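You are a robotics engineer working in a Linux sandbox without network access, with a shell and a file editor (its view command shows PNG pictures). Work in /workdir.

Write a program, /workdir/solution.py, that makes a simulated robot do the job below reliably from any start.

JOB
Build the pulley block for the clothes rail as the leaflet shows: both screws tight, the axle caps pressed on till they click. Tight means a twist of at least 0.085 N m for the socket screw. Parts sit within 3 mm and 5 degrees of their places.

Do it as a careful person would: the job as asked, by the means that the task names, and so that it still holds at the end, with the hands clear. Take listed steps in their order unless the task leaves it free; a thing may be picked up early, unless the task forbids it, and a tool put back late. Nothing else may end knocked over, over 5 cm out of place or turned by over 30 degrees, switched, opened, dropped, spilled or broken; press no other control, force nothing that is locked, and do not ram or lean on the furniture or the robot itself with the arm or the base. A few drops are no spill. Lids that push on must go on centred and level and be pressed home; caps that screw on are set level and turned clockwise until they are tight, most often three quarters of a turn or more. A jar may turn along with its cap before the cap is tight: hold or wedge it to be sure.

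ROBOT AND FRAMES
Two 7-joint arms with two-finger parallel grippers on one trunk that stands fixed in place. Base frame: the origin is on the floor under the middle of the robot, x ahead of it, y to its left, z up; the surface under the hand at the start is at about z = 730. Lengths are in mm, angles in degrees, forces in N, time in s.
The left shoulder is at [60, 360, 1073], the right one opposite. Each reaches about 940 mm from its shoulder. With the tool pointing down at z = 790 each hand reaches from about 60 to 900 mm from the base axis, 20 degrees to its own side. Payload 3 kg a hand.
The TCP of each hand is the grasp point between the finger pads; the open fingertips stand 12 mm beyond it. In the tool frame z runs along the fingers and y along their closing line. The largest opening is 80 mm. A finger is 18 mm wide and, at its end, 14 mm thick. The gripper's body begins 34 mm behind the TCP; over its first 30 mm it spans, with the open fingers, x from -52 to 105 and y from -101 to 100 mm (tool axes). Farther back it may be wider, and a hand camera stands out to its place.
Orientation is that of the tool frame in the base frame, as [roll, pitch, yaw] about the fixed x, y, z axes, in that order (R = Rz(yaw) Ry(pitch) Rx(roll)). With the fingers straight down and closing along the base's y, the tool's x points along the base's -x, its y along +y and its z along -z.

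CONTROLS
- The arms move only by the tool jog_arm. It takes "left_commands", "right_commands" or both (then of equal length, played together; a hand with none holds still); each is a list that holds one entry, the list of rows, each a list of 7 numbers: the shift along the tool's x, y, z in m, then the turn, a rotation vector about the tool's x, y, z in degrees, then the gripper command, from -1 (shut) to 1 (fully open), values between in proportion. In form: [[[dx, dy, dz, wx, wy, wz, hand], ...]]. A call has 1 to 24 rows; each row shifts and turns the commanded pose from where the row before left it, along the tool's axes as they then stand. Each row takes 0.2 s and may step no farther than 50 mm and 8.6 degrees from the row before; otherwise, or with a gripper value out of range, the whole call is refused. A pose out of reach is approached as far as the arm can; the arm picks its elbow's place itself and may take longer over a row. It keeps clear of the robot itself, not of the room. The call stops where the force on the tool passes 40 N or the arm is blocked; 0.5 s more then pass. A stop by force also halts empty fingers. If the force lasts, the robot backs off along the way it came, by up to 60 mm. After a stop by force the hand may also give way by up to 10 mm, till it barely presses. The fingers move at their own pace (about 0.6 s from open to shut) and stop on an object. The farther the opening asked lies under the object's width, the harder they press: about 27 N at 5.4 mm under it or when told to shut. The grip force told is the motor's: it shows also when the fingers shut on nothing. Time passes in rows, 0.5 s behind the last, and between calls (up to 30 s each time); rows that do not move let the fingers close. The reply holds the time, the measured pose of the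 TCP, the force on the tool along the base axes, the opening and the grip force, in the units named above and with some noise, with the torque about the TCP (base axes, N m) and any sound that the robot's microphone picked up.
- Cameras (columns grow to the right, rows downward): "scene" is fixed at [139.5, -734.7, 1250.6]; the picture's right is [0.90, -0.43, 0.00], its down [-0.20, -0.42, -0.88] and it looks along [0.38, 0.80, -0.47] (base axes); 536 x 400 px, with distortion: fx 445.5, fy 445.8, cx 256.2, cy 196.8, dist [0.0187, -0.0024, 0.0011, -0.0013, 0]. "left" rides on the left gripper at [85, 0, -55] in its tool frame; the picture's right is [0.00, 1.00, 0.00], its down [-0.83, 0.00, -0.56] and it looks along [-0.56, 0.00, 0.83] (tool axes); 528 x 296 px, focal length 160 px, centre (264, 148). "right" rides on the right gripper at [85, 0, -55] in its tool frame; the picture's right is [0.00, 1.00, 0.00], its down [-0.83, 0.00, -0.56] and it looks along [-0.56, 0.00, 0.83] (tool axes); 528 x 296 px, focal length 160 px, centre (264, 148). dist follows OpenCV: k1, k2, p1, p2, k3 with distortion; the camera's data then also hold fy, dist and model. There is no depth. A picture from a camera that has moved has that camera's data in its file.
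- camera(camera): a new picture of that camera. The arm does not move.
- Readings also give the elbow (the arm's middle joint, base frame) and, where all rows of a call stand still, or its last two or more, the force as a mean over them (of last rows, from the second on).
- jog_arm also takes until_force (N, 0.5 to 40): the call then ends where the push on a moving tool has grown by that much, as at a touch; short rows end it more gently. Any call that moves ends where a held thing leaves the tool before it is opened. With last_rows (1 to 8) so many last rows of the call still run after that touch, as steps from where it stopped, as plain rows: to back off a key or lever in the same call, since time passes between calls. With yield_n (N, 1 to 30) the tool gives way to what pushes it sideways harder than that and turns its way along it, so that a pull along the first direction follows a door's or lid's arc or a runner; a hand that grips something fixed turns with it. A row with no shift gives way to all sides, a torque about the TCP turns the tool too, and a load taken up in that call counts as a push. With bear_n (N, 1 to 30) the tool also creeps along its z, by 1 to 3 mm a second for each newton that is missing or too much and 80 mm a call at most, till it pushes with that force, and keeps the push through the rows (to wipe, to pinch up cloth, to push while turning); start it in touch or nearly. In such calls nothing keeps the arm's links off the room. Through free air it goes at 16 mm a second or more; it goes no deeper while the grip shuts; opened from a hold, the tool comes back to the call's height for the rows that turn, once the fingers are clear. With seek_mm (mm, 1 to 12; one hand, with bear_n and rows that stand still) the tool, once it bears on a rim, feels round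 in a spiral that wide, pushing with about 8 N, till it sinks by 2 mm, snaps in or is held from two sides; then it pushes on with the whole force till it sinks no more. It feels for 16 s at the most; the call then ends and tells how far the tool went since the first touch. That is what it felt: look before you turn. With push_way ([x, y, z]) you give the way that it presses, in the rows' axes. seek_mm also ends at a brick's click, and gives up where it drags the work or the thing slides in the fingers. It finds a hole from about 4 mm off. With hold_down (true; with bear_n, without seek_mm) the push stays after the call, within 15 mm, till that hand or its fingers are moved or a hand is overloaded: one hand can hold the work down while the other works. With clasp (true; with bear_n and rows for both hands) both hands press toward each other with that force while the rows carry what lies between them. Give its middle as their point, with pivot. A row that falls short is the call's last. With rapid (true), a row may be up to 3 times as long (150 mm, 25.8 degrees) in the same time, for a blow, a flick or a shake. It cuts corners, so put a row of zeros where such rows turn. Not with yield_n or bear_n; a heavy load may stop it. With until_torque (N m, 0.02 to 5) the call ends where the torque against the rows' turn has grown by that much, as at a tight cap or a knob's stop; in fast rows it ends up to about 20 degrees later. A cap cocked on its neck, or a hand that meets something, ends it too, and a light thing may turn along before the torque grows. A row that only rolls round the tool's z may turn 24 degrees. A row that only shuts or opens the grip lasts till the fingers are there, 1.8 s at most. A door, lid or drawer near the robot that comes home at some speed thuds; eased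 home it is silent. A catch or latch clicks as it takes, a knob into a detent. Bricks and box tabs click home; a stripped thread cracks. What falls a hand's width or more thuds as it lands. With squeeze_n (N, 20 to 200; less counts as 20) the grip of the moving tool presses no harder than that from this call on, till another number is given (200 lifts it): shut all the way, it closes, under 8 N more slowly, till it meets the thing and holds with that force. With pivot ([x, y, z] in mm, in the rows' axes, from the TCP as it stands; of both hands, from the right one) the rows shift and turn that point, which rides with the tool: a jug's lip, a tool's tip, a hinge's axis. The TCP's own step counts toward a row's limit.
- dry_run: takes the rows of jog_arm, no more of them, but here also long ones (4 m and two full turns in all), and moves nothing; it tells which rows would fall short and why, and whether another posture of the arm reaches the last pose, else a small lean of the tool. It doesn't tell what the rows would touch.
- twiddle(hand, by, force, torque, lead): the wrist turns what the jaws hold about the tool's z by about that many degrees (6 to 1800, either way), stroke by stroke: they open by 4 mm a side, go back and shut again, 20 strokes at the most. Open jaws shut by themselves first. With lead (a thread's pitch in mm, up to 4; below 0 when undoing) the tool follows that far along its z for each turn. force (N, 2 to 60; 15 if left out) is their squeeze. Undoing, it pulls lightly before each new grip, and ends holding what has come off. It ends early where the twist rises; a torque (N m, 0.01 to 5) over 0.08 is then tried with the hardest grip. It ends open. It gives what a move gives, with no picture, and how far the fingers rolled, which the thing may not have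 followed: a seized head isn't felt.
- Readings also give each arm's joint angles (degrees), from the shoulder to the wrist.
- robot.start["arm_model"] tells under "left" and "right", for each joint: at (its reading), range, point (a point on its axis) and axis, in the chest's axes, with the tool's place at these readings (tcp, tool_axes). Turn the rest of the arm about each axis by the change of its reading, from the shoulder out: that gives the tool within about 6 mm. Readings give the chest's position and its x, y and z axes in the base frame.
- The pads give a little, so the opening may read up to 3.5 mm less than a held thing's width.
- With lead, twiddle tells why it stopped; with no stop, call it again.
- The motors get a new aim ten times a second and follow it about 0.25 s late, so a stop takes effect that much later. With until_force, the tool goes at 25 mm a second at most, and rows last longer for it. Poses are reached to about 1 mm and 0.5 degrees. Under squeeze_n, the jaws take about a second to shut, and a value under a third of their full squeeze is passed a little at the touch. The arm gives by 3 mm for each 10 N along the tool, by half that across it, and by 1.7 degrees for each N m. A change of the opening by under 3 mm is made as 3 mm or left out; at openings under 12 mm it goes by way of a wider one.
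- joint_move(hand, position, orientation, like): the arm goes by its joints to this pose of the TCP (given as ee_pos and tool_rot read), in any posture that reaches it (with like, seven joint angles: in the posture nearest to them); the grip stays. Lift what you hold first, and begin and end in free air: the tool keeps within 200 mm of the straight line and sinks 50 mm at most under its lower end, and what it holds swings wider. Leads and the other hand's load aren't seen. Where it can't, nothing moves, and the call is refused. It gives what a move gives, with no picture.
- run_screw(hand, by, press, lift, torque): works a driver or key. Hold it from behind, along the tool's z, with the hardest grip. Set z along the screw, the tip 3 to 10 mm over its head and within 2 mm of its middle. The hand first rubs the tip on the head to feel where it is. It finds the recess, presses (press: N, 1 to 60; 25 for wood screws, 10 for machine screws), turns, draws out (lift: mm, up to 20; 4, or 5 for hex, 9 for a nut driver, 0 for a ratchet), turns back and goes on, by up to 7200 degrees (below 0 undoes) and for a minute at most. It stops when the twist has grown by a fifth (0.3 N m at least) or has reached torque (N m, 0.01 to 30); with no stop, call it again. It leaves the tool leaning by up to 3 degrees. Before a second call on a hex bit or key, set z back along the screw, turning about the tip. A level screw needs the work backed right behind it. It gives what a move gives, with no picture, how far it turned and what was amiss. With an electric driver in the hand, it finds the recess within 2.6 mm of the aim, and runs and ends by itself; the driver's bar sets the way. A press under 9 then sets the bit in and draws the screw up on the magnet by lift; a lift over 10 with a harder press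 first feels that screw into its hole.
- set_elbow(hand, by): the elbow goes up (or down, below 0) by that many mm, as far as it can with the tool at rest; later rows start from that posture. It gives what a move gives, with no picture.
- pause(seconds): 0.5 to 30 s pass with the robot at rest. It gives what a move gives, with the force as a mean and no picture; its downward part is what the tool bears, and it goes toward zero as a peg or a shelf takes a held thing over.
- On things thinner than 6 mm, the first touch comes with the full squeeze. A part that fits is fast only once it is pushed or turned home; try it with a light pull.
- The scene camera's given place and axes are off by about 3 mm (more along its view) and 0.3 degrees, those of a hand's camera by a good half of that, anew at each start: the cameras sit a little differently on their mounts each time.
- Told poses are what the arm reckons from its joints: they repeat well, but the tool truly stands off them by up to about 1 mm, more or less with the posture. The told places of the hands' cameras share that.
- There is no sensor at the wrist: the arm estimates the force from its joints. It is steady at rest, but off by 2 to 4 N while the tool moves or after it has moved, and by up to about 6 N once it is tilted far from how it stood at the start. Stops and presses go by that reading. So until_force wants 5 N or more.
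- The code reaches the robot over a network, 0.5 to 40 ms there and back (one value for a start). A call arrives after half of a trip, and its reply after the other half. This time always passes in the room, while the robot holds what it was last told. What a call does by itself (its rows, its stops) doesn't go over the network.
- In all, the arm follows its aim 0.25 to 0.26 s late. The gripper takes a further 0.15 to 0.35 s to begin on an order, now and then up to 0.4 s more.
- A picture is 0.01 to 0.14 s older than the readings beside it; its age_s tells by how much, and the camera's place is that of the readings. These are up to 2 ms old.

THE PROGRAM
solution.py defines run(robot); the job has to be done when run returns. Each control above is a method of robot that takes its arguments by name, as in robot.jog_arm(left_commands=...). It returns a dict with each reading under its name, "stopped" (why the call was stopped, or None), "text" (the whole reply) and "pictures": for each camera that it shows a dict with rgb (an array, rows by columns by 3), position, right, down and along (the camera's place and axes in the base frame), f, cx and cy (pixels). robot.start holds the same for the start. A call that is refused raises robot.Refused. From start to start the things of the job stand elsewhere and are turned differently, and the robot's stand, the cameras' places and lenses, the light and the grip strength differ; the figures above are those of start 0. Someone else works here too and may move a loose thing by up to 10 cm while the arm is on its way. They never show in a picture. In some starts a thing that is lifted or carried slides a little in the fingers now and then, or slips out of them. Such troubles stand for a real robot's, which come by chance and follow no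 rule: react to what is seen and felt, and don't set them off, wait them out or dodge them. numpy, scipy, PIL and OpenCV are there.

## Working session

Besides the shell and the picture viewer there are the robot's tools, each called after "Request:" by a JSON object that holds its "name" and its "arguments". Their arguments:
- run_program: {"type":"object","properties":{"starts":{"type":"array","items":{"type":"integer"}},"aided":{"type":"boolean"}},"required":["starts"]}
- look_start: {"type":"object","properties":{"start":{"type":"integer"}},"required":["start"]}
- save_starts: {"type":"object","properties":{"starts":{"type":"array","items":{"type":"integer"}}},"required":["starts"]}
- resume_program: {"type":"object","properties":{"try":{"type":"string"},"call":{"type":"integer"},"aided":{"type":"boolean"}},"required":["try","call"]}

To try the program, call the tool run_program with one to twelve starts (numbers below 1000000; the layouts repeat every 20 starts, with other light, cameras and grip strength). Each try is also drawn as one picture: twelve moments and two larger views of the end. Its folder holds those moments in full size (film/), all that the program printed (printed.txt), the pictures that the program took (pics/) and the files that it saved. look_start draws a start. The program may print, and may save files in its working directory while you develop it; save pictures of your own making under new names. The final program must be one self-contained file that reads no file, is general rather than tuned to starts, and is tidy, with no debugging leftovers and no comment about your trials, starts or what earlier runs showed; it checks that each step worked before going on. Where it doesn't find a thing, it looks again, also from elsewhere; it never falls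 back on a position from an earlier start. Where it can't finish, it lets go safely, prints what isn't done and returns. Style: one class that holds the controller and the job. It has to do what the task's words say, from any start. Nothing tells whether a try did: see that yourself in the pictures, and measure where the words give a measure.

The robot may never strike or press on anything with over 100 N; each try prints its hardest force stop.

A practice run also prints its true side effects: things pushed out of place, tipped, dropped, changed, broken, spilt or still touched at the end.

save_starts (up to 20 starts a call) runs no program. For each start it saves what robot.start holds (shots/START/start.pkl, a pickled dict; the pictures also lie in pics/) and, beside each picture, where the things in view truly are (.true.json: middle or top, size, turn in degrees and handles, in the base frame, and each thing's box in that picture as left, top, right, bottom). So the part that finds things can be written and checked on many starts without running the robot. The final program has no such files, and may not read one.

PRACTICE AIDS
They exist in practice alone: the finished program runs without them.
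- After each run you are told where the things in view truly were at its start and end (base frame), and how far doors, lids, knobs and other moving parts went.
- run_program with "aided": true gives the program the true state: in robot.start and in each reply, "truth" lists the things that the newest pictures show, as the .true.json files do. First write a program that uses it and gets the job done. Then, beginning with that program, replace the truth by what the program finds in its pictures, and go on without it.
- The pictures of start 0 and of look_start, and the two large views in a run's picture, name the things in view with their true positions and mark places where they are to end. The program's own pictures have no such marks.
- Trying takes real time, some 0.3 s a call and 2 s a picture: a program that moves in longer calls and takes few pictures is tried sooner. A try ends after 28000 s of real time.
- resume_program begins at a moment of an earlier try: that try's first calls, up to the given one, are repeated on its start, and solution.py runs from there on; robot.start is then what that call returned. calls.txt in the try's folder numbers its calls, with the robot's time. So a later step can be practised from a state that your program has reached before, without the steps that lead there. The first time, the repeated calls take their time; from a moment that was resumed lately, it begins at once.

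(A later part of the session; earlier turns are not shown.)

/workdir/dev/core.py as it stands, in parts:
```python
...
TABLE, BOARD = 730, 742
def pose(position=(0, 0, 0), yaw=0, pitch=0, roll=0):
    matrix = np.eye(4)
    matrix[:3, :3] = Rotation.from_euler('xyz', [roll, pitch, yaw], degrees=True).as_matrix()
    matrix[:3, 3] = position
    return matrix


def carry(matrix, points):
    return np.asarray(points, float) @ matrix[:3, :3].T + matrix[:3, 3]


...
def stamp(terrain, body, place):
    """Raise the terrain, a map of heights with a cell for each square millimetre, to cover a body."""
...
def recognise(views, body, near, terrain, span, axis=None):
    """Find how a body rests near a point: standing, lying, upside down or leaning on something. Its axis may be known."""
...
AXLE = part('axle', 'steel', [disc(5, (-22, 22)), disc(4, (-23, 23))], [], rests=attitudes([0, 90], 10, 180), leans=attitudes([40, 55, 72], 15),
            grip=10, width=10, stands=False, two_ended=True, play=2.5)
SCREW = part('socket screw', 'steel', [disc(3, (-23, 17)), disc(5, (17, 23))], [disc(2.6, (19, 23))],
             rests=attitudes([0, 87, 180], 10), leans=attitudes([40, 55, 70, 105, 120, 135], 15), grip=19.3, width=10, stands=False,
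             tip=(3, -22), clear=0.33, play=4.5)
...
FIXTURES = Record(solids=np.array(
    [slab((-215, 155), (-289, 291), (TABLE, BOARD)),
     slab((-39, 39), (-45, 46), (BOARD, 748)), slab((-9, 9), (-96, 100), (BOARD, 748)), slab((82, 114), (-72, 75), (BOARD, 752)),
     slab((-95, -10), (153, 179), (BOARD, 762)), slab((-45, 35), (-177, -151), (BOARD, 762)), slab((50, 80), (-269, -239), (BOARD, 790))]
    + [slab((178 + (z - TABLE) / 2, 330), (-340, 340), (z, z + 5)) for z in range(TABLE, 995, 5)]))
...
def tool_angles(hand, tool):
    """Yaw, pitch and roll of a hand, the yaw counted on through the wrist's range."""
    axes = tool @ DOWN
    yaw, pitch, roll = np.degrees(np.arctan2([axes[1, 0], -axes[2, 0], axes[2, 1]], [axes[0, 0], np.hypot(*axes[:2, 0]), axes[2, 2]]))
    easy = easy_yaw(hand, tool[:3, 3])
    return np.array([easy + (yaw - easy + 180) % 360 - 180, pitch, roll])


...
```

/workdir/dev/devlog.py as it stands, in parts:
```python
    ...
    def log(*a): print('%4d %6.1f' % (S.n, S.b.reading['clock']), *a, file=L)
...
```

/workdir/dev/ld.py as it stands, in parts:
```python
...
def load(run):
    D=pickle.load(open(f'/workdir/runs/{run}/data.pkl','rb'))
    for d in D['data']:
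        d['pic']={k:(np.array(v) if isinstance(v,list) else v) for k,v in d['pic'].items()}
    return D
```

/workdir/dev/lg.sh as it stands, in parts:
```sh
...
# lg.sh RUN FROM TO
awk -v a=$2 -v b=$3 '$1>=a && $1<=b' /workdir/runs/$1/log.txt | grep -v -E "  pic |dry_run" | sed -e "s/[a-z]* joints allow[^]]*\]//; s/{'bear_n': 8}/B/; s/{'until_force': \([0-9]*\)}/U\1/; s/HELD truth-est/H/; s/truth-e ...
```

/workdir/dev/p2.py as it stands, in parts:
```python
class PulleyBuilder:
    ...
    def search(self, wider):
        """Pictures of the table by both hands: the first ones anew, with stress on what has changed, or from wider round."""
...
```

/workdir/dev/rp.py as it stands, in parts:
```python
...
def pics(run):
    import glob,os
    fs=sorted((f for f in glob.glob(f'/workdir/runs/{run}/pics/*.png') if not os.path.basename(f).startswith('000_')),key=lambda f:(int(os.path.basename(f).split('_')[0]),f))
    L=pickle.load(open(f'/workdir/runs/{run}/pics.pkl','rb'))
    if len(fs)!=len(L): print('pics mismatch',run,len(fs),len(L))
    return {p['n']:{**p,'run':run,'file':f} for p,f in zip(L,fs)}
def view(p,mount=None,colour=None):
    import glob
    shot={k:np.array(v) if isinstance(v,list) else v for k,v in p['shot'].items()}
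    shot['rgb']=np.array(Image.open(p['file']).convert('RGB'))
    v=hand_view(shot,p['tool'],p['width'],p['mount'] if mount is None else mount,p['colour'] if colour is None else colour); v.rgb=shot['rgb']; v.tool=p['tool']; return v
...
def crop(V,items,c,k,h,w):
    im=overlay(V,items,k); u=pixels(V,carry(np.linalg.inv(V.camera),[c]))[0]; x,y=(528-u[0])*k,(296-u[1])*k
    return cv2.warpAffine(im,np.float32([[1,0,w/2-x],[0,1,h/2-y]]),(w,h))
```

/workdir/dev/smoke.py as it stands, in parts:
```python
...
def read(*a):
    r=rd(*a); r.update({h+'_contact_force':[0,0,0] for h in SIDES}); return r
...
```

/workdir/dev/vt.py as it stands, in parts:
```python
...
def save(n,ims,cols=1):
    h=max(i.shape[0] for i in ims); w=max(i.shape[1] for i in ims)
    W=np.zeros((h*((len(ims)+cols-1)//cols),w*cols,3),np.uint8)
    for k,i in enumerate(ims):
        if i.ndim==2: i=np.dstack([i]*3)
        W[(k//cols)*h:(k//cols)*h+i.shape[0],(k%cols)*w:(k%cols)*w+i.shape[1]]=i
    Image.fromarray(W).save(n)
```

```bash
cd /workdir; cat > /tmp/a.py <<'E'
import glob,re,numpy as np
np.set_printoptions(suppress=True,precision=1,linewidth=200)
for d in sorted(glob.glob('/workdir/runs/034_*')):
    L=open(d+'/log.txt').read().split('\n'); out=[]
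    for i,l in enumerate(L):
        if 'SET_DOWN' in l:
            blk=L[i:i+30]
            h=[x for x in blk[:6] if 'HELD' in x]
            r=next((x for x in blk if 'recognise' in x),None)
            if not r or ' axle [' not in r or not h: continue
            m=re.search(r'axle \[([^\]]*)\].*lean (\d+) share ([\d.]+) merit ([-\d.]+).*truth-est \[([^\]]*)\] tilt (\d+) yaw (-?\d+)',r)
            hm=re.search(r'\[([^\]]*)\] \[([^\]]*)\] F.*truth-est \[([^\]]*)\] tilt (\d+)',h[-1])
            if not m or not hm: continue
            tool=np.array(hm[1].split(),float); est=np.array(m[1].split(),float); e=np.array(m[5].split(),float)
            a=np.radians(int(m[7])+90); ax=np.array([np.cos(a),np.sin(a)])
            print(d[-3:],l.split()[0],'pitch',hm[2].split()[1],'heldtilt',hm[4],'| est-tool',(est-tool)[:2],'lean',m[2],'share',m[3],'merit',m[4],'err',e, 'tilt',m[6])
E
python3 /tmp/a.py; grep -c "" /dev/null; grep -h -B3 "axle slipped" runs/034_*/log.txt | grep -E "jog|SNAG" | sed -E 's/ F \[[^]]*\] Mz [-0-9.]+//; s/stopped in row.*//' | cut -c1-150
```

```text
264 38 pitch 39.8 heldtilt 80 | est-tool [ 3.6 16.6] lean 90 share 0.42 merit 2.1 err [4.2 1.  0. ] tilt 90
264 76 pitch 35. heldtilt 90 | est-tool [-14.5 -13.9] lean 90 share 0.65 merit 6.1 err [1.2 1.  0.2] tilt 90
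264 430 pitch 0.1 heldtilt 2 | est-tool [101.7  11.1] lean 0 share 0.16 merit -2.6 err [ -2.7  -5.4 -38. ] tilt 180
264 445 pitch 45.1 heldtilt 100 | est-tool [ 19.9 -23.1] lean 90 share 0.58 merit 4.9 err [-1.2  0.6  0.3] tilt 90
264 461 pitch -0. heldtilt 90 | est-tool [-20.3  -4.4] lean 90 share 0.61 merit 5.6 err [ 2.7 -2.5 -0.2] tilt 90
264 583 pitch 39.7 heldtilt 100 | est-tool [ -1.9 -29.4] lean 90 share 0.35 merit 0.9 err [ 3.  -0.8  0.7] tilt 90
265 39 pitch 39.8 heldtilt 80 | est-tool [ 4.9 17. ] lean 90 share 0.50 merit 3.6 err [ 0.7  0.1 -0.1] tilt 90
265 107 pitch 40.1 heldtilt 80 | est-tool [ 1.2 16.6] lean 90 share 0.46 merit 2.9 err [ 0.7 -0.3 -0.1] tilt 90
265 464 pitch 40. heldtilt 101 | est-tool [-2.2 30.1] lean 90 share 0.43 merit 2.4 err [ 4.9 -0.4 -0.2] tilt 90
265 872 pitch 45. heldtilt 100 | est-tool [14.8 27.4] lean 90 share 0.40 merit 1.8 err [ 4.5 -3.8 -0.3] tilt 90
265 897 pitch 0.2 heldtilt 90 | est-tool [1.1 4.1] lean 90 share 0.42 merit 2.1 err [-2.3 -3.  -0.1] tilt 90
266 38 pitch 39.8 heldtilt 80 | est-tool [ 4.6 16.6] lean 90 share 0.48 merit 3.3 err [ 0.1 -0.1 -0. ] tilt 90
266 89 pitch 40.2 heldtilt 80 | est-tool [-1.6 17.6] lean 90 share 0.48 merit 3.2 err [ 2.4 -0.5 -0.3] tilt 90
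266 107 pitch 14. heldtilt 134 | est-tool [-33.8  36. ] lean 90 share 0.47 merit 3.1 err [-3.   0.8 -0.2] tilt 90
266 111 pitch -29.8 heldtilt 90 | est-tool [  1.9 -18.3] lean 90 share 0.47 merit 3.1 err [-3.   0.8 -0.2] tilt 90
266 136 pitch 0.2 heldtilt 90 | est-tool [ -9.2 -17.2] lean 90 share 0.55 merit 4.5 err [-0.   0.5 -0.1] tilt 90
266 162 pitch 4.8 heldtilt 90 | est-tool [-2.4 -0.3] lean 90 share 0.44 merit 2.5 err [ 2.2 -0.4 -0.1] tilt 90
266 188 pitch 0.1 heldtilt 90 | est-tool [ 3.3 -1.6] lean 90 share 0.41 merit 2.0 err [-2.9  1.3  0.4] tilt 90
267 39 pitch 49.9 heldtilt 90 | est-tool [10.3 18.5] lean 90 share 0.38 merit 1.5 err [ 3.8 -6.1 -0.8] tilt 90
267 112 pitch 39.8 heldtilt 81 | est-tool [ 4.7 18. ] lean 90 share 0.75 merit 7.9 err [-1.  -0.2 -0.1] tilt 90
267 234 pitch -20.4 heldtilt 90 | est-tool [ -7.4 -18.7] lean 90 share 0.50 merit 3.5 err [-1.4 -0.   0. ] tilt 90
267 591 pitch 45.1 heldtilt 99 | est-tool [ 22.3 -20. ] lean 90 share 0.59 merit 5.2 err [-3.2 -3.1  0.1] tilt 90
268 38 pitch 50.1 heldtilt 90 | est-tool [ 9.9 14.4] lean 90 share 0.47 merit 3.0 err [ 1.9 -0.7 -0.1] tilt 90
268 74 pitch 39.8 heldtilt 80 | est-tool [-0.4 16. ] lean 90 share 0.48 merit 3.2 err [ 2.6  1.4 -0.1] tilt 90
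268 441 pitch 45. heldtilt 100 | est-tool [ 20.8 -21.6] lean 90 share 0.51 merit 3.8 err [-2.8 -2.6  0.4] tilt 90
269 38 pitch 50. heldtilt 90 | est-tool [ 6.8 19.4] lean 90 share 0.40 merit 1.8 err [ 3.5 -3.2 -0.5] tilt 90
269 78 pitch -0. heldtilt 90 | est-tool [19.1 -8.2] lean 90 share 0.36 merit 1.0 err [-5.3 -4.6 -0.7] tilt 90
269 274 pitch -30. heldtilt 85 | est-tool [ 9.5 13.9] lean 90 share 0.66 merit 6.5 err [ 1.7 -0.2  0.1] tilt 90
269 362 pitch -10. heldtilt 90 | est-tool [-10.1  21.7] lean 90 share 0.42 merit 2.1 err [2.6 1.8 0. ] tilt 90
270 38 pitch 40.2 heldtilt 80 | est-tool [ 8.4 18.2] lean 90 share 0.42 merit 2.2 err [ 2.3 -2.1  0.6] tilt 90
270 436 pitch -0. heldtilt 9 | est-tool [81.3 57. ] lean 0 share 0.16 merit -2.8 err [ -1.5  -1.4 -37.7] tilt 179
270 451 pitch -39.9 heldtilt 180 | est-tool [ 3.6 12.3] lean 0 share 0.19 merit -1.9 err [ -3.3 -10.7 -38. ] tilt 180
270 493 pitch -0.1 heldtilt 1 | est-tool [111.1  80.7] lean 0 share 0.18 merit -2.2 err [-10.4  -5.5 -37.6] tilt 180
270 508 pitch 40.3 heldtilt 90 | est-tool [ -3.2 -18.7] lean 90 share 0.47 merit 3.1 err [ 0.9  1.  -0.1] tilt 90
270 531 pitch 0.1 heldtilt 90 | est-tool [-2.4  1. ] lean 90 share 0.35 merit 1.0 err [3.3 1.5 0.7] tilt 90
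271 40 pitch 40. heldtilt 80 | est-tool [ 9.5 16.3] lean 90 share 0.42 merit 2.2 err [ 1.8 -1.4 -0.1] tilt 90
272 38 pitch 40. heldtilt 80 | est-tool [-18.9   2. ] lean 90 share 0.48 merit 3.2 err [ 2.  -6.1  0. ] tilt 90
272 85 pitch 40. heldtilt 80 | est-tool [-18.6  -0.9] lean 90 share 0.43 merit 2.3 err [ 2.  -2.6 -0. ] tilt 90
272 751 pitch 0.2 heldtilt 1 | est-tool [97.3 13.8] lean 0 share 0.17 merit -2.4 err [  4.  -10.2 -38. ] tilt 180
272 766 pitch 44.7 heldtilt 100 | est-tool [ 19.  -21.4] lean 90 share 0.70 merit 7.2 err [-0.9  1.1 -0.6] tilt 90
272 872 pitch 0.2 heldtilt 0 | est-tool [93.8 -0.7] lean 0 share 0.15 merit -2.9 err [  7.4  -5.6 -37.9] tilt 180
272 1017 pitch -0. heldtilt 2 | est-tool [114.5  40.2] lean 0 share 0.15 merit -2.8 err [  7.4  -5.7 -37.9] tilt 179
272 1032 pitch 45. heldtilt 99 | est-tool [ 15.2 -27.5] lean 90 share 0.75 merit 8.0 err [-1.3  0.4 -0.4] tilt 90
272 1047 pitch -0.1 heldtilt 90 | est-tool [-17.1   7.1] lean 90 share 0.72 merit 7.5 err [-0.2  1.2  0.3] tilt 90
273 38 pitch 50. heldtilt 90 | est-tool [ 8.8 16.5] lean 90 share 0.52 merit 3.9 err [ 0.8  0.6 -0. ] tilt 90
273 402 pitch 0.1 heldtilt 1 | est-tool [88.8 -2.8] lean 90 share 0.18 merit -2.2 err [ 10.2  -1.3 -19.9] tilt 180
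273 416 pitch 45. heldtilt 100 | est-tool [ 14.5 -26.7] lean 90 share 0.43 merit 2.4 err [2.1 1.4 0. ] tilt 90
274 38 pitch 39.8 heldtilt 80 | est-tool [ 6.8 19.1] lean 90 share 0.40 merit 1.7 err [ 1.7 -2.9 -0.1] tilt 90
274 78 pitch 0. heldtilt 90 | est-tool [-16.6  11.2] lean 90 share 0.50 merit 3.6 err [-1.9 -4.3 -0.1] tilt 90
274 433 pitch 35.1 heldtilt 75 | est-tool [-10.8 -15.8] lean 90 share 0.71 merit 7.0 err [-1.2  0.3  0.2] tilt 90
275 39 pitch 49.7 heldtilt 84 | est-tool [10.6 16.7] lean 90 share 0.42 merit 2.1 err [ 1.5 -0.4  0.1] tilt 90
275 476 pitch -0.2 heldtilt 2 | est-tool [77.8 64.2] lean 0 share 0.18 merit -2.1 err [  2.7  -8.8 -38.1] tilt 180
0
  78  157.1   jog l 24  [444.2  19.9 802.2] [-8.4 18.   0. ] w 9.0 HELD truth-est [0.1 0.8 1.1] tilt 58 yaw 54 
  79  159.4   jog l 9  [429.6   6.6 790.4] [29.3 35.   0.1] w 8.7 HELD truth-est [0.2 1.2 0.9] tilt 74 yaw 106 
  80  162.0   jog l 11 {'until_force': 6} [431.3   5.9 767.2] [29.3 35.   0.1] w 0.0 HELD truth-est [  2.5  -4.1 -13.9] tilt 90 yaw 121 
  80  162.0 SNAG RuntimeError('the axle slipped from the fingers')
 116  213.6   jog l 1  [549.7  63.9 812. ] [-75.2  -0.1   0.1] w 0.0 HELD truth-est [  0.3   1.1 -27.9] tilt 180 yaw 57 
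 116  213.6 SNAG RuntimeError('the axle slipped from the fingers')
 491  861.6   jog l 2  [374.5 146.3 791. ] [-221.5  -19.8   -0. ] w 8.6 HELD truth-est [-0.7  0.3 -0.3] tilt 90 yaw 48 
 492  865.1   jog l 24  [397.6 153.6 806.2] [-142.8    6.6   -0.1] w 0.0 HELD truth-est [ -7.1  -1.2 -42. ] tilt 90 yaw 117 
 492  865.1 SNAG RuntimeError('the axle slipped from the fingers')
 452  786.4   jog r 2  [ 625.7 -127.6  848.1] [104.6 -39.9   0.3] w 0.0 HELD truth-est [  0.8   0.2 -48.1] tilt 180 yaw -77 
 452  786.4 SNAG RuntimeError('the axle slipped from the fingers')
 509  867.3   jog r 2  [ 626.8 -127.   848.8] [134.8 -39.9   0.5] w 8.9 HELD truth-est [0.4 0.1 0.3] tilt 179 yaw -77 
 510  871.4   jog r 19  [ 488.3 -250.3  789.7] [85.3 40.3  0. ] w 0.0 HELD truth-est [  0.2  12.6 -36. ] tilt 90 yaw 178 heard: thud | 
 510  871.4 SNAG RuntimeError('the axle slipped from the fingers')
  55  115.5   jog l 2  [428.6  -5.5 794. ] [-130.4  -25.     0.1] w 0.0 HELD truth-est [  3.6   1.9 -35.7] tilt 90 yaw 144 
  55  115.5 SNAG RuntimeError('the axle slipped from the fingers')
```

```bash
cd /workdir/dev; sed -n 95,262p p1.py
```

```text
    eye = np.linalg.inv(to_camera)[:3, 3]
    points, steps = [body.rims], [body.steps]
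    for x, y, half_x, half_y, radius, low, high in body.solids:
        corners = np.array([[1, 1], [-1, 1], [-1, -1], [1, -1]]) * [half_x - radius, half_y - radius] + [x, y]
        if radius:
            rays = eye[:2] - corners
            gaps = np.maximum(np.linalg.norm(rays, axis=1), radius)
            angles = np.arctan2(rays[:, 1], rays[:, 0]) + np.outer([1, -1], np.arccos(radius / gaps))
            corners = np.unique((corners + radius * np.stack([np.cos(angles), np.sin(angles)], -1)).reshape(-1, 2), axis=0)
        count = max(1, round((high - low) / body.spacing))
        heights = low + (np.arange(count) + 0.5) * (high - low) / count
        lines = np.array([[*corner, z] for corner in corners for z in heights])
        lines = lines[np.abs(distance(body, lines)) < 0.05]
        points.append(lines)
        steps.append(np.tile([0, 0, (high - low) / count], (len(lines), 1)))
    points, steps = np.vstack(points), np.vstack(steps)
    rays = eye - points
    rays /= np.linalg.norm(rays, axis=1, keepdims=True)
    marks = np.r_[0.6, np.arange(1.5, min(2 * body.radius, 45), 1.5)]
    seen = distance(body, points[:, None] + rays[:, None] * marks[:, None]).min(1) > -0.1
    return points[seen], steps[seen]


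def pixels(view, points):
    """Where points in the camera's frame lie in the picture."""
    return points[..., :2] / np.maximum(points[..., 2:], 1) * view.focal + view.centre


def sample(image, spots):
    if not spots.size:
        return np.zeros(spots.shape[:-1] + image.shape[2:])
    flat = spots.reshape(-1, spots.shape[-2], 2).astype(np.float32)
    values = cv2.remap(image, flat, None, cv2.INTER_LINEAR, borderMode=cv2.BORDER_CONSTANT)
    return values.reshape(spots.shape[:-1] + image.shape[2:])


def heights_at(terrain, points):
    rows = np.clip(np.rint(points[..., 0]).astype(int), 0, terrain.shape[0] - 1)
    columns = np.clip(np.rint(points[..., 1]).astype(int) + terrain.shape[1] // 2, 0, terrain.shape[1] - 1)
    return terrain[rows, columns]


def prism_corners(prism):
    foot = outline(prism, 3)[0]
    return np.vstack([foot, foot + [0, 0, prism[6] - prism[5]]])


def stamp(terrain, body, place):
    """Raise the terrain, a map of heights with a cell for each square millimetre, to cover a body."""
    for prism in body.solids:
        points = carry(place, prism_corners(prism))
        cells = np.rint(points[:, 1::-1] + [terrain.shape[1] // 2, 0]).astype(np.int32)
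        low, high = np.clip([cells.min(0), cells.max(0) + 1], [[0], [1]], np.array(terrain.shape[::-1]) - [[1], [0]])
        patch = terrain[low[1]:high[1], low[0]:high[0]]
        cover = cv2.fillConvexPoly(np.zeros_like(patch), cv2.convexHull((cells - low).astype(np.int32)), points[:, 2].max())
        np.maximum(patch, cover, out=patch)


def hide(mask, view, points):
    """Blank the part of a picture that some points in the base frame enclose."""
    spots = pixels(view, carry(np.linalg.inv(view.camera), points))
    cv2.fillConvexPoly(mask, cv2.convexHull(np.clip(np.rint(spots), -4000, 4000).astype(np.int32)), 0)


def hide_body(mask, view, body, place, margin):
    for prism in body.solids:
        hide(mask, view, carry(place, prism_corners(prism + margin * np.array([0, 0, 1, 1, 1, -1, 1]))))


def drawn_edges(view, body, to_camera, terrain=None):
    """Visible edge points of a body with their pixels, normals and weights in the picture."""
    points, steps = visible_edges(body, to_camera)
    spots = pixels(view, carry(to_camera, points))
    along = pixels(view, carry(to_camera, points + steps)) - spots
    lengths = np.linalg.norm(along, axis=1) + 1e-6
    normals = along[:, ::-1] * [1, -1] / lengths[:, None]
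    overlap = np.exp(-0.5 * cdist(spots, spots, 'sqeuclidean') / 1.2 ** 2) * (normals @ normals.T) ** 2 @ lengths
    weights = lengths / np.maximum(1, overlap / 3)
    if terrain is not None:
        world = carry(view.camera @ to_camera, points)
        rays = world[:, None] + (view.camera[:3, 3] - world)[:, None] * np.linspace(0.005, 0.6, 50)[:, None]
        weights = weights * (heights_at(terrain, rays) < rays[..., 2] + 2).all(1)
    return Record(points=points, spots=spots, normals=normals, weights=weights)


def ramp(values, low, high):
    return np.clip((values - low) / (high - low), 0, 1)


def colour_maps(view, board_colour):
    """How much each pixel looks like each of the parts' materials, judged against the board."""
    logs = np.log(view.image + 6) - board_colour
    red, blue = logs[..., 0] - logs[..., 1], logs[..., 2] - logs[..., 1]
    window = int(np.clip(75 * view.focal / (view.camera[2, 3] - TABLE), 20, 100)) * 2 + 1
    around = np.log(cv2.medianBlur(view.image.astype(np.uint8), window) + 6.0) - board_colour
    bright = logs[..., 1] - around[..., 1]
    neutral = ramp(np.abs(red - blue), 0.4, 0.2) * ramp(np.abs(red + blue - 0.1), 0.3, 0.2)
    unlike = np.linalg.norm(logs - around - bright[..., None], axis=2)
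    maps = {'red': ramp(red + blue, 0.25, 0.45) * ramp(red, 0.3, 0.5),
            'blue': ramp(blue, 0.14, 0.28),
            'yellow': np.maximum(ramp(red + blue, -0.05, -0.25), ramp(bright, 0.5, 0.8) * ramp(red + blue, 0.06, 0)),
            'white': ramp(bright, 0.15, 0.4) * neutral,
            'black': ramp(bright, -0.15, -0.45) * neutral,
            'steel': np.maximum(ramp(np.abs(bright), 0.1, 0.3), ramp(unlike, 0.05, 0.12)) * neutral,
            'wood': ramp(bright, 0.1, 0.3) * ramp(red - blue, 0.15, 0.25)}
    return {name: values.astype(np.float32) for name, values in maps.items()}


def edge_support(views, body, place, shifts=np.zeros((1, 3)), reach=1.0, terrain=None):
    """For each shift of a body, the share of its edges in view that the pictures show, and their length."""
    shown, length = np.zeros(len(shifts)), np.zeros(len(shifts))
    for view in views:
        to_view = np.linalg.inv(view.camera)
        edges = drawn_edges(view, body, to_view @ place, terrain)
        spots = pixels(view, carry(to_view, carry(place, edges.points) + shifts[:, None]))
        sides = spots + reach * edges.normals, spots - reach * edges.normals
        first, second = (sample(view.image, side) for side in sides)
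        contrast = (((first - second) / (first + second + 20)) ** 2).sum(-1)
        support = contrast / (contrast + 0.12 ** 2 * reach)
        if view.colours:
            support *= 0.5 + 0.5 * np.maximum(*(sample(view.colours[body.colour], side) for side in sides))
        weights = edges.weights * (sample(view.clear, spots) > 0.99)
        shown += (support * weights).sum(1)
        length += weights.sum(1)
    return shown / (length + 10), length


def fit_edges(pairs, relative, spread, widths=(2.0, 1.0, 0.7), terrain=None):
    """Find the parameters under which the bodies' edges lie on the pictures' edges.

    pairs: (view, body); relative(parameters): each body's pose in its camera; spread: how far
    each parameter may be off; widths: the search range of each round, in pixels.
    """
    spread = np.asarray(spread, float)
    free = np.flatnonzero(spread)
    found = np.zeros(len(spread))
    for width in widths:
        offsets = np.arange(-3 * width - 1, 3 * width + 1.01, 0.25)
        moved = [relative(found + 0.01 * spread[k] * np.eye(len(spread))[k]) for k in free]
        slopes, profiles, weights = [], [], []
        for index, ((view, body), to_camera) in enumerate(zip(pairs, relative(found))):
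            edges = drawn_edges(view, body, to_camera, terrain)
            slopes.append(np.stack([((pixels(view, carry(poses[index], edges.points)) - edges.spots) * edges.normals).sum(1)
                                    for poses in moved], 1) * 100)
            colours = sample(view.image, edges.spots[:, None] + edges.normals[:, None] * offsets[:, None])
            rises = (colours[:, 4:] - colours[:, :-4]) / (colours.mean(1, keepdims=True) + 10)
            profiles.append(np.linalg.norm(rises, axis=2))
            weights.append(edges.weights * (sample(view.clear, edges.spots) > 0.99))
        slopes, profiles, weights = np.vstack(slopes), np.vstack(profiles), np.concatenate(weights)
        offsets, before = offsets[2:-2], found[free] / spread[free]
        change = np.zeros(len(free))
        for _ in range(12):
            near = np.exp(-0.5 * ((offsets - (slopes @ change)[:, None]) / width) ** 2)
            votes = (profiles / 0.12) ** 4 * near + 1e-9
            targets = votes @ offsets / votes.sum(1)
            strength = (profiles * near).max(1)
            trust = weights * strength ** 2 / (strength ** 2 + 0.15 ** 2)
            trust = trust / (1 + ((targets - slopes @ change) / width) ** 2) / width ** 2 * 0.2
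            change = np.linalg.solve((slopes.T * trust) @ slopes + np.eye(len(free)), slopes.T @ (trust * targets) - before)
        found[free] += change * spread[free]
    return found


def lean_of(place):
    """The angle between a pose's z axis and the vertical."""
    return np.degrees(np.arccos(np.clip(place[2, 2], -1, 1)))
```

```bash
cd /workdir/dev; sed -n 263,480p p1.py; cat rp.py
```

```text
def heading_of(way):
    return np.degrees(np.arctan2(way[1], way[0]))


def grid(span, step):
    marks = np.arange(-(span // step), span // step + 1) * step
    return np.array([(x, y, 0.0) for x in marks for y in marks])


def settle_on_edges(views, body, place, spread, terrain):
    """Refine a pose; gives it with the share and the length of its edges that the pictures show."""
    spread = [*spread[:5], 0 if body.round and lean_of(place) % 180 < 1 else spread[5]]
    change = fit_edges([(view, body) for view in views],
                       lambda change: [np.linalg.inv(view.camera) @ nudged(place, change) for view in views],
                       spread, terrain=terrain)
    place = nudged(place, change)
    share, length = edge_support(views, body, place, terrain=terrain)
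    return Record(body=body, place=place, middle=carry(place, body.middle), share=share[0],
                  merit=(share[0] - 0.3) * length[0] ** 0.5, seat=None, level=not spread[3])


def confirm(views, body, place, terrain, span=3):
    """Find a body within a few millimetres of a pose that it is expected to have."""
    shifts = grid(span, 1)
    best = shifts[np.argmax(edge_support(views, body, place, shifts, terrain=terrain)[0])]
    return settle_on_edges(views, body, nudged(place, [*best, 0, 0, 0]), [2, 2, 0.5, 0, 0, 3], terrain)


def sits_at(views, fit, place, play, terrain):
    """Whether a body that was found near a seat is in it, and not beside it or askew on the rim of a pocket."""
    if np.linalg.norm(fit.place[:3, 3] - place[:3, 3]) > play:
        return False
    return not fit.body.pocketed or lean_of(settle_on_edges(views, fit.body, fit.place, [1, 1, 1.5, 6, 6, 2], terrain).place) < 5.3


def slid_along(views, body, place):
    """The pose of a long body, shifted along its length to where the pictures show the most of it."""
    reach = max(0, int(body.radius) - 25)
    shifts = np.outer(np.arange(-reach, reach + 1), place[:3, np.argmax(np.ptp(body.rims, axis=0))])
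    share, length = edge_support(views, body, place, shifts, reach=1.8)
    return nudged(place, [*shifts[np.argmax((share - 0.3) * length ** 0.5)], 0, 0, 0])


def recognise(views, body, near, terrain, span, axis=None):
    """Find how a body rests near a point: standing, lying, upside down or leaning on something. Its axis may be known."""
    rests, leans = body.rests, body.leans
    if axis is not None:
        along = pose(yaw=heading_of(axis), pitch=np.degrees(np.arccos(axis[2])))
        rests, leans = [rest for rest in rests if abs(rest[:3, 2] @ axis) > 0.97], [along, along @ pose(pitch=180)]
    ground = cv2.erode(terrain, np.ones((5, 5)))
    uneven = np.ptp(heights_at(terrain, near + grid(body.radius + 3, 3))) > 3
    step = np.mean([np.linalg.norm(view.camera[:3, 3] - near) / view.focal for view in views]) * 1.5
    shifts, guesses = grid(span, step), []
    for stable, attitude in [(True, a) for a in rests] + [(False, a) for a in leans if uneven or not rests]:
        rims, places = carry(attitude, body.rims), near - carry(attitude, body.middle) + shifts
        places[:, 2] = (heights_at(ground, rims[::2] + places[:, None]) - rims[::2, 2]).max(1)
        place = nudged(attitude, [*np.median(places, 0), 0, 0, 0])
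        share, length = edge_support(views, body, place, places - place[:3, 3], reach=1.8)
        merits = (share - 0.3) * length ** 0.5
        guesses.append((merits.max(), stable, nudged(attitude, [*places[np.argmax(merits)], 0, 0, 0])))
    guesses.sort(key=lambda guess: -guess[0])
    fits = [settle_on_edges(views, body, slid_along(views, body, place), [3, 3, 0.5, 0, 0, 8], terrain)
            for _, _, place in [guess for guess in guesses if guess[1]][:4]]
    for _, _, place in [guess for guess in guesses if not guess[1]][:4]:
        fit = settle_on_edges(views, body, slid_along(views, body, place), [3, 3, 3, 8, 8, 8], terrain)
        fit.merit *= 0.92
        if all(abs(lean_of(fit.place) - lean_of(rest)) > 8 for rest in rests):
            fits.append(fit)
    fits.sort(key=lambda fit: -fit.merit)
    fits[0].rivals = fits[1:]  # DEV
    return fits[0]


def fit_held(view, body, tool, hold):
    """How a thing sits in the fingers, from a picture: it may have slid down between the pads and tilted."""
    pads, slides = tool @ pose((0, 0, 5)), np.r_[0, np.arange(2.5, 12.5, 0.5)]
    shares, lengths = edge_support([view], body, tool @ hold, np.outer(slides, [0, 0, -1]))
    slide = slides[np.argmax(shares * (lengths + 10) / (lengths[0] + 10) + 0.05 * (slides == 0))]
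    guess = np.linalg.inv(pads) @ raised(tool @ hold, -slide)
    change = fit_edges([(view, body)], lambda change: [np.linalg.inv(view.camera) @ pads @ nudged(np.eye(4), change) @ guess],
                       [0.7, 0.7, 0.5, 2, 2, 0] if slide else [0.7, 0.7, 0, 0, 0, 0], (2, 1.4, 1, 0.7))
    return np.linalg.inv(tool) @ pads @ nudged(np.eye(4), change) @ guess


def fit_tip(view, body, tool, hold, slack):
    """How a thin rod sits in the fingers, from where a picture shows its tip.

    The rod is told by being unlike its background, as its highlight would pass for an edge. A swing
    toward or away from the camera is harder to see than one across, and counts only beyond a slack angle.
    """
    logs = np.log(view.image + 6) - np.log(cv2.medianBlur(np.uint8(view.image), 15) + 6.0)
    bright = logs.mean(2)
    unlike = np.float32(np.tanh(np.hypot(np.linalg.norm(logs - bright[..., None], axis=2) / 0.12, bright / 0.5)))
    to_camera, (radius, end) = np.linalg.inv(view.camera) @ tool, body.tip
    pivot, tip = carry(hold, [(0, 0, body.grip), (0, 0, end)])
    ways = np.array([np.cross(hold[:3, 2], [0, 1, 0]), [0, 1, 0]])
    swings = np.mgrid[-9:10:0.2, -4:4:0.2].reshape(2, -1).T
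    around = np.mgrid[-6:6.1:0.5, -6:6.1:0.5].reshape(2, -1).T
    outside = np.hypot(around[:, 0], 1.3 * np.minimum(around[:, 1], 0)) - radius * view.focal / carry(to_camera, tip)[2]
    pattern = -outside * np.exp(-0.5 * (outside / 1.2) ** 2) * np.where(around[:, 1] > 0, 0.4, 1)
    pattern /= np.where(pattern > 0, pattern[pattern > 0].sum(), -pattern[pattern < 0].sum())
    likeness = sample(unlike, pixels(view, carry(to_camera, tip + swings @ ways))[:, None] + around) @ pattern
    swing = swings[np.argmax(likeness - 0.001 * (swings ** 2).sum(1))]
    fit_tip.last = swing, likeness.max()  # DEV
    angles = np.degrees(swing / (body.grip - end))
    believed = [abs(angles[0]) > slack and likeness.max() > 0.45, abs(swing[1]) > 0.7 and likeness.max() > 0.33]
    turn = np.cross(angles * believed @ ways, hold[:3, 2])
    return nudged(pose(pivot), [0, 0, 0, *turn]) @ pose(-pivot) @ hold


def news_in(view, earlier, size):
    """How much each pixel of a picture differs from an earlier one from the same place; what fills a window of some size is shade."""
    rows, columns = np.indices(view.clear.shape)
    rays = np.dstack([(np.dstack([columns, rows]) - view.centre) / view.focal, np.ones(rows.shape)])
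    spots = pixels(earlier, carry(np.linalg.inv(earlier.camera) @ view.camera, 230 * rays))
    now, before, window = np.log(view.image + 6), np.log(sample(earlier.image, spots) + 6), np.ones((3, 3))
    now -= cv2.medianBlur(np.uint8(np.clip(128 + 100 * (now - before), 0, 255)), size) / np.float32(100) - 1.28
    change = np.maximum(now - cv2.dilate(before, window), cv2.erode(before, window) - now).max(2)
    return ramp(change, 0.04, 0.14) * view.clear * sample(earlier.clear, spots)


def favour_news(view, earlier):
    """Play down the colours in a picture wherever an earlier one showed the same."""
    news = cv2.dilate(news_in(view, earlier, 41), np.ones((3, 3)))
    view.colours = {name: colour * (0.25 + 0.75 * news) for name, colour in view.colours.items()}


def count_near(places, points):
    """How many of some places lie close to each point."""
    return sum(np.linalg.norm(points - place, axis=-1) < 18 for place in places)


def newness(views, earlier, doubted):
    """A function that tells for any points in how many of the pictures something thin has appeared there."""
    news = [cv2.GaussianBlur(news_in(*pair, 19), (0, 0), 1.2) for pair in zip(views, earlier)]

    def votes(points):
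        seen = sum(sample(change, pixels(view, carry(np.linalg.inv(view.camera), points))) for view, change in zip(views, news))
        return seen - 0.7 * count_near(doubted, points)
    return votes


def along_rod(middle, axis):
    return middle[..., None, :] + axis[..., None, :] * np.linspace(-22, 22, 15)[:, None]


def trace_rod(votes, area, terrain, chance):
    """Search at random for the short rod with the most votes that stands or has both its halves borne by the terrain."""
    ground = cv2.erode(terrain, np.ones((3, 3)))
    cells = np.stack([np.dstack([area[..., :2], heights_at(ground, area) + height]) for height in (4, 13, 23)])
    cells = cells.reshape(-1, 3)[np.argsort(-votes(cells).ravel())[:150]]
    rods = np.hstack([cells.repeat(150, 0), chance.normal(size=(22500, 3))])
    for scatter in 4, 3, 2, 1.5, 1, 0.6, 0.3, 0:
        rods[:, 3:] /= np.linalg.norm(rods[:, 3:], axis=1, keepdims=True)
        axes, flat = along_rod(rods[:, :3], rods[:, 3:]), np.hypot(rods[:, 3], rods[:, 4])
        gaps = axes[..., 2] - heights_at(ground, axes) - 1 - 4 * flat[:, None]
        unborne = np.clip(np.maximum(gaps[:, :7].min(1), gaps[:, 8:].min(1)), 0, 15) * (flat > 0.2)
        scores = votes(axes).mean(1) - 0.1 * np.maximum(np.abs(gaps.min(1)) - 1.5, 0) - 0.05 * unborne
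        rods = rods[np.argsort(-scores)[:150]].repeat(30, 0)
        rods += scatter * chance.normal(size=rods.shape) * [1, 1, 1, 0.05, 0.05, 0.05]
    return Record(middle=rods[0, :3], axis=rods[0, 3:], votes=scores.max())


def colour_peaks(views, body, area, known, count):
    """The cells of an area (rows by columns of base points, 3 mm apart) most like a body in colour."""
    total, seen = np.zeros(area.shape[:2], np.float32), np.zeros(area.shape[:2], np.float32)
    for view in views:
        colour = view.colours[body.colour].copy()
        for other in known:
            if other.body.colour == body.colour:
                hide_body(colour, view, other.body, other.place, 2.5)
        spots = pixels(view, carry(np.linalg.inv(view.camera), area))
        weight = sample(view.clear, spots) / (((area - view.camera[:3, 3]) ** 2).sum(-1) / 300 ** 2)
        total += sample(colour, spots) * weight
        seen += weight
    likeness = total / (seen + 0.05) * (area[..., 2] < 800)
    size = min(body.radius, 25) / 3
    likeness = cv2.GaussianBlur(likeness, (0, 0), 0.55 * size) - 0.5 * cv2.GaussianBlur(likeness, (0, 0), 1.5 * size)
    peaks = []
    while len(peaks) < count and likeness.max() > 0.06:
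        peaks.append(area[np.unravel_index(np.argmax(likeness), likeness.shape)])
        likeness[np.linalg.norm(area - peaks[-1], axis=2) < 1.3 * body.radius] = 0
    return peaks


def best_views(views, point):
    """The pictures in the order of how well they show a point."""
    def drawback(view):
        spot = pixels(view, carry(np.linalg.inv(view.camera), [point]))
        return np.linalg.norm(view.camera[:3, 3] - point) + 1000 * (sample(view.clear, spot)[0] < 0.9)
    return sorted(views, key=drawback)


def hand_view(shot, tool, width, mount, board_colour):
    """A hand camera's picture with the camera's pose and a mask of what the fingers leave clear."""
    told = pose(shot['position'])
    told[:3, :3] = Rotation.from_matrix(np.stack([shot['right'], shot['down'], shot['along']], 1)).as_matrix()
    view = Record(image=cv2.GaussianBlur(np.float32(shot['rgb']), (0, 0), 0.6), focal=shot['f'],
                  centre=np.array([shot['cx'], shot['cy']]) - 0.5, tool=tool, told=told, camera=told @ mount, colours=None)
    view.clear = np.zeros(view.image.shape[:2], np.float32)
    view.clear[2:-16, 2:-2] = 1
    for side in 1, -1:
        finger = [[x, side * (width / 2 + y), z] for x in (-11, 11) for y, z in ((-1, 13), (17, 13), (-1, -36), (30, -36))]
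        hide(view.clear, view, carry(tool, finger))
    if board_colour is not None:
        view.colours = colour_maps(view, board_colour)
    return view


def colour_of(views, points):
    """The median hue that the pictures show at some points, as logarithms against green."""
    logs = []
    for view in views:
        spots = pixels(view, carry(np.linalg.inv(view.camera), points))
        logs.append(np.log(sample(view.image, spots) + 6)[sample(view.clear, spots) > 0.99])
    logs = np.vstack(logs)
    return np.median(logs - logs[:, 1:2], 0)
from core import *
import pickle, time
from PIL import Image
np.set_printoptions(suppress=True, precision=1, linewidth=200)
BODY={b.name:b for b in (LOWER_CHEEK,UPPER_CHEEK,AXLE,SCREW,BUSH,LARGE_SHEAVE,SMALL_SHEAVE,SPACER,CAP,EYE,DRIVER)}
def pics(run):
    import glob,os
    fs=sorted((f for f in glob.glob(f'/workdir/runs/{run}/pics/*.png') if not os.path.basename(f).startswith('000_')),key=lambda f:(int(os.path.basename(f).split('_')[0]),f))
    L=pickle.load(open(f'/workdir/runs/{run}/pics.pkl','rb'))
    if len(fs)!=len(L): print('pics mismatch',run,len(fs),len(L))
    return {p['n']:{**p,'run':run,'file':f} for p,f in zip(L,fs)}
def view(p,mount=None,colour=None):
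    import glob
    shot={k:np.array(v) if isinstance(v,list) else v for k,v in p['shot'].items()}
    shot['rgb']=np.array(Image.open(p['file']).convert('RGB'))
    v=hand_view(shot,p['tool'],p['width'],p['mount'] if mount is None else mount,p['colour'] if colour is None else colour); v.rgb=shot['rgb']; v.tool=p['tool']; return v
def terrain(p,without=None):
    t=np.full((1100,1400),TABLE,np.float32); stamp(t,FIXTURES,p['frame'])
    for n,pl in p['things']:
        if pl is not None and not (without is not None and np.linalg.norm(pl[:3,3]-without[1][:3,3])<4 and n==without[0]): stamp(t,BODY[n],pl)
    return t
def overlay(V,items,k=3,gamma=.7):
    im=cv2.resize(V.rgb,None,fx=k,fy=k,interpolation=cv2.INTER_CUBIC); im=(255*(im/255.)**gamma).astype(np.uint8)
    for body,T in items:
        e=drawn_edges(V,body,np.linalg.inv(V.camera)@T)
        for u in (e.spots+.5)*k-.5:
            if 0<=u[0]<im.shape[1] and 0<=u[1]<im.shape[0]: cv2.circle(im,tuple(np.round(u*16).astype(int)),10,(255,0,255),-1,cv2.LINE_AA,4)
    return im[::-1,::-1].copy()
def crop(V,items,c,k,h,w):
    im=overlay(V,items,k); u=pixels(V,carry(np.linalg.inv(V.camera),[c]))[0]; x,y=(528-u[0])*k,(296-u[1])*k
    return cv2.warpAffine(im,np.float32([[1,0,w/2-x],[0,1,h/2-y]]),(w,h))
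```

```bash
cd /workdir/dev; cat > mk_lying.py <<'E'
from rp import *
import glob,os
out=[]
for d in sorted(glob.glob('/workdir/runs/03[0134]_*')):
    run=os.path.basename(d); P=pics(run); ns=sorted(P); seen=[]
    for a,b in zip(ns,ns[1:]):
        pa,pb=P[a],P[b]
        if b-a>3 or pa['held'] or pb['held'] or pa['hand']!=pb['hand'] or pa['colour'] is None: continue
        for name,body in ('axle',AXLE),('socket screw',SCREW):
            for t in pa['truth']+pb['truth']:
                if t['name']==name and 84<t['tilt']<96:
                    c=np.array(t['centre'])
                    look=[carry(p['tool'],(35,0,30+min(body.radius,60))) for p in (pa,pb)]
                    if all(np.linalg.norm((l-c)[:2])<22 for l in look) and np.linalg.norm((look[0]-look[1])[:2])<2:
                        key=(tuple(np.round(c/8)),round(tool_angles(pa['hand'],pa['tool'])[0]/30))
                        if key not in seen:
                            seen.append(key); out.append(dict(run=run,pa=pa,pb=pb,name=name,c=c,yaw=t['yaw'],look=np.r_[look[0][:2],c[2]]))
                    break
pickle.dump(out,open('/tmp/lying.pkl','wb')); print(len(out),sum(o['name']=='axle' for o in out))
E
python3 mk_lying.py; cat > v_lying.py <<'E'
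from rp import *
D=[o for o in pickle.load(open('/tmp/lying.pkl','rb')) if o['name']=='axle' and o['run'][:3]=='034'][::5][:14]
ims=[]
for o in D:
    V=[view(o['pa']),view(o['pb'])]; T=pose(o['c'],o['yaw']+90,90)
    ter=np.full((1100,1400),TABLE,np.float32); stamp(ter,FIXTURES,o['pa']['frame'])
    f=recognise(V,AXLE,o['look'],ter,10)
    row=[crop(v,it,o['c'],3,130,170) for v in V for it in ([],[(AXLE,f.place)])]
    im=np.hstack(row); cv2.putText(im,'%s %.2f %s'%(o['run'][-3:],f.share,(o['c']-f.middle).round()),(1,12),0,.45,(0,255,255),1); ims.append(im)
ims+=[ims[0]*0]*(len(ims)%2)
Image.fromarray(np.vstack([np.hstack(ims[i:i+2]) for i in range(0,len(ims),2)])).save('/tmp/ly.png')
E
python3 v_lying.py
```

```text
213 111
```

View /tmp/ly.png

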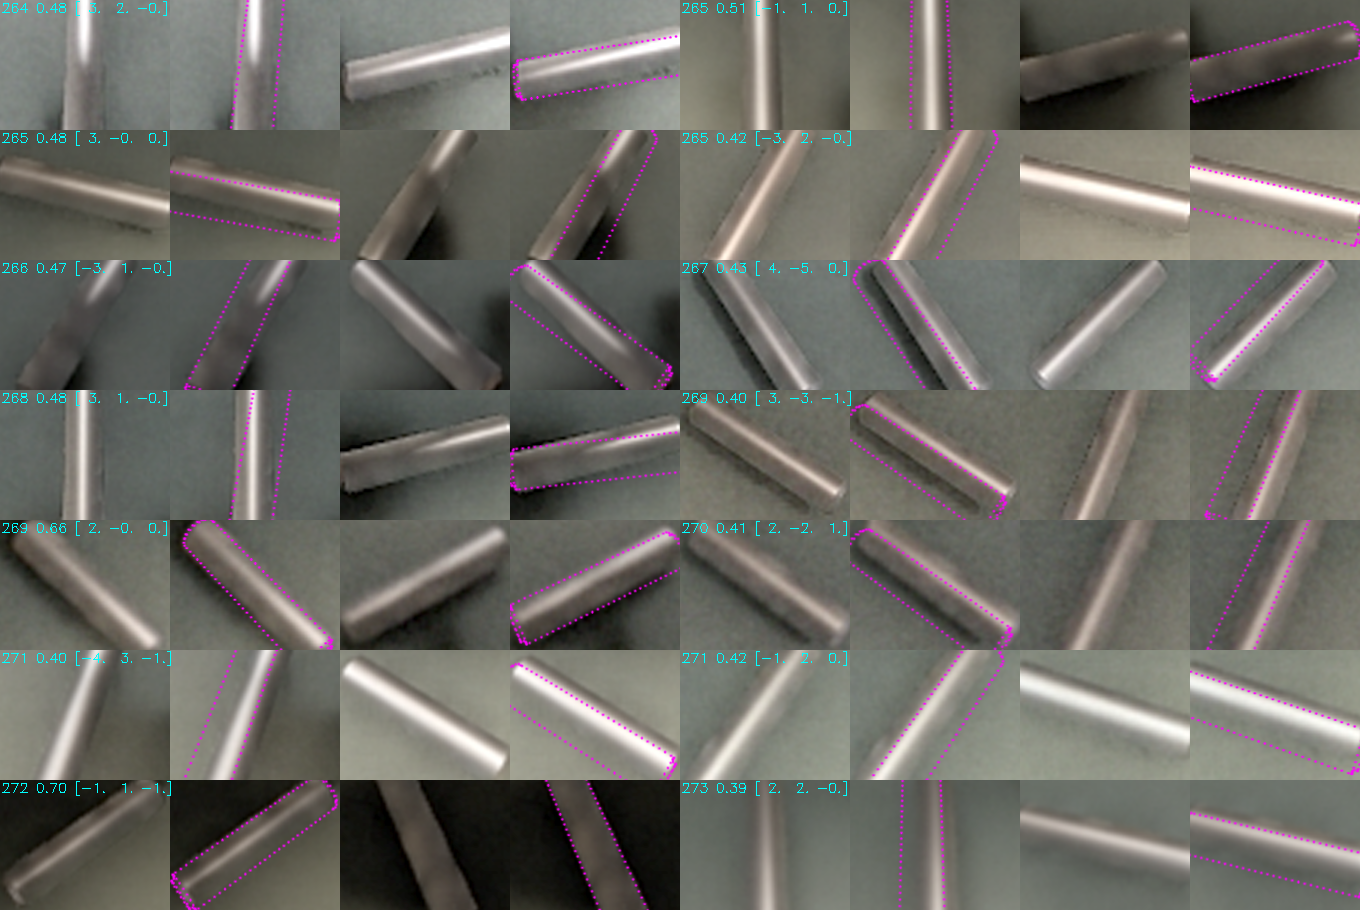

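```bash
cd /workdir/dev; cat > v_lying.py <<'E'
from rp import *
D=pickle.load(open('/tmp/lying.pkl','rb')); D=D[3::9][:24]
ims=[]
for o in D:
    row=[]
    for p in o['pa'],o['pb']:
        v=view(p); a=crop(v,[],o['c'],2,100,120)
        logs=np.log(v.image+6)-p['colour']; red,blue=logs[...,0]-logs[...,1],logs[...,2]-logs[...,1]
        v.rgb=np.uint8(np.clip(np.dstack([128+900*red,128+0*red,128+900*blue]),0,255)); v.rgb=np.uint8(255*(v.rgb/255)**(1/.7))
        row+=[a,crop(v,[],o['c'],2,100,120)]
    im=np.hstack(row); cv2.putText(im,'%s'%(o['run'][-3:]),(1,12),0,.45,(0,255,255),1); ims.append(im)
Image.fromarray(np.vstack([np.hstack(ims[i:i+3]) for i in range(0,len(ims),3)])).save('/tmp/ly.png')
E
python3 v_lying.py
```

```text
(no output)
```

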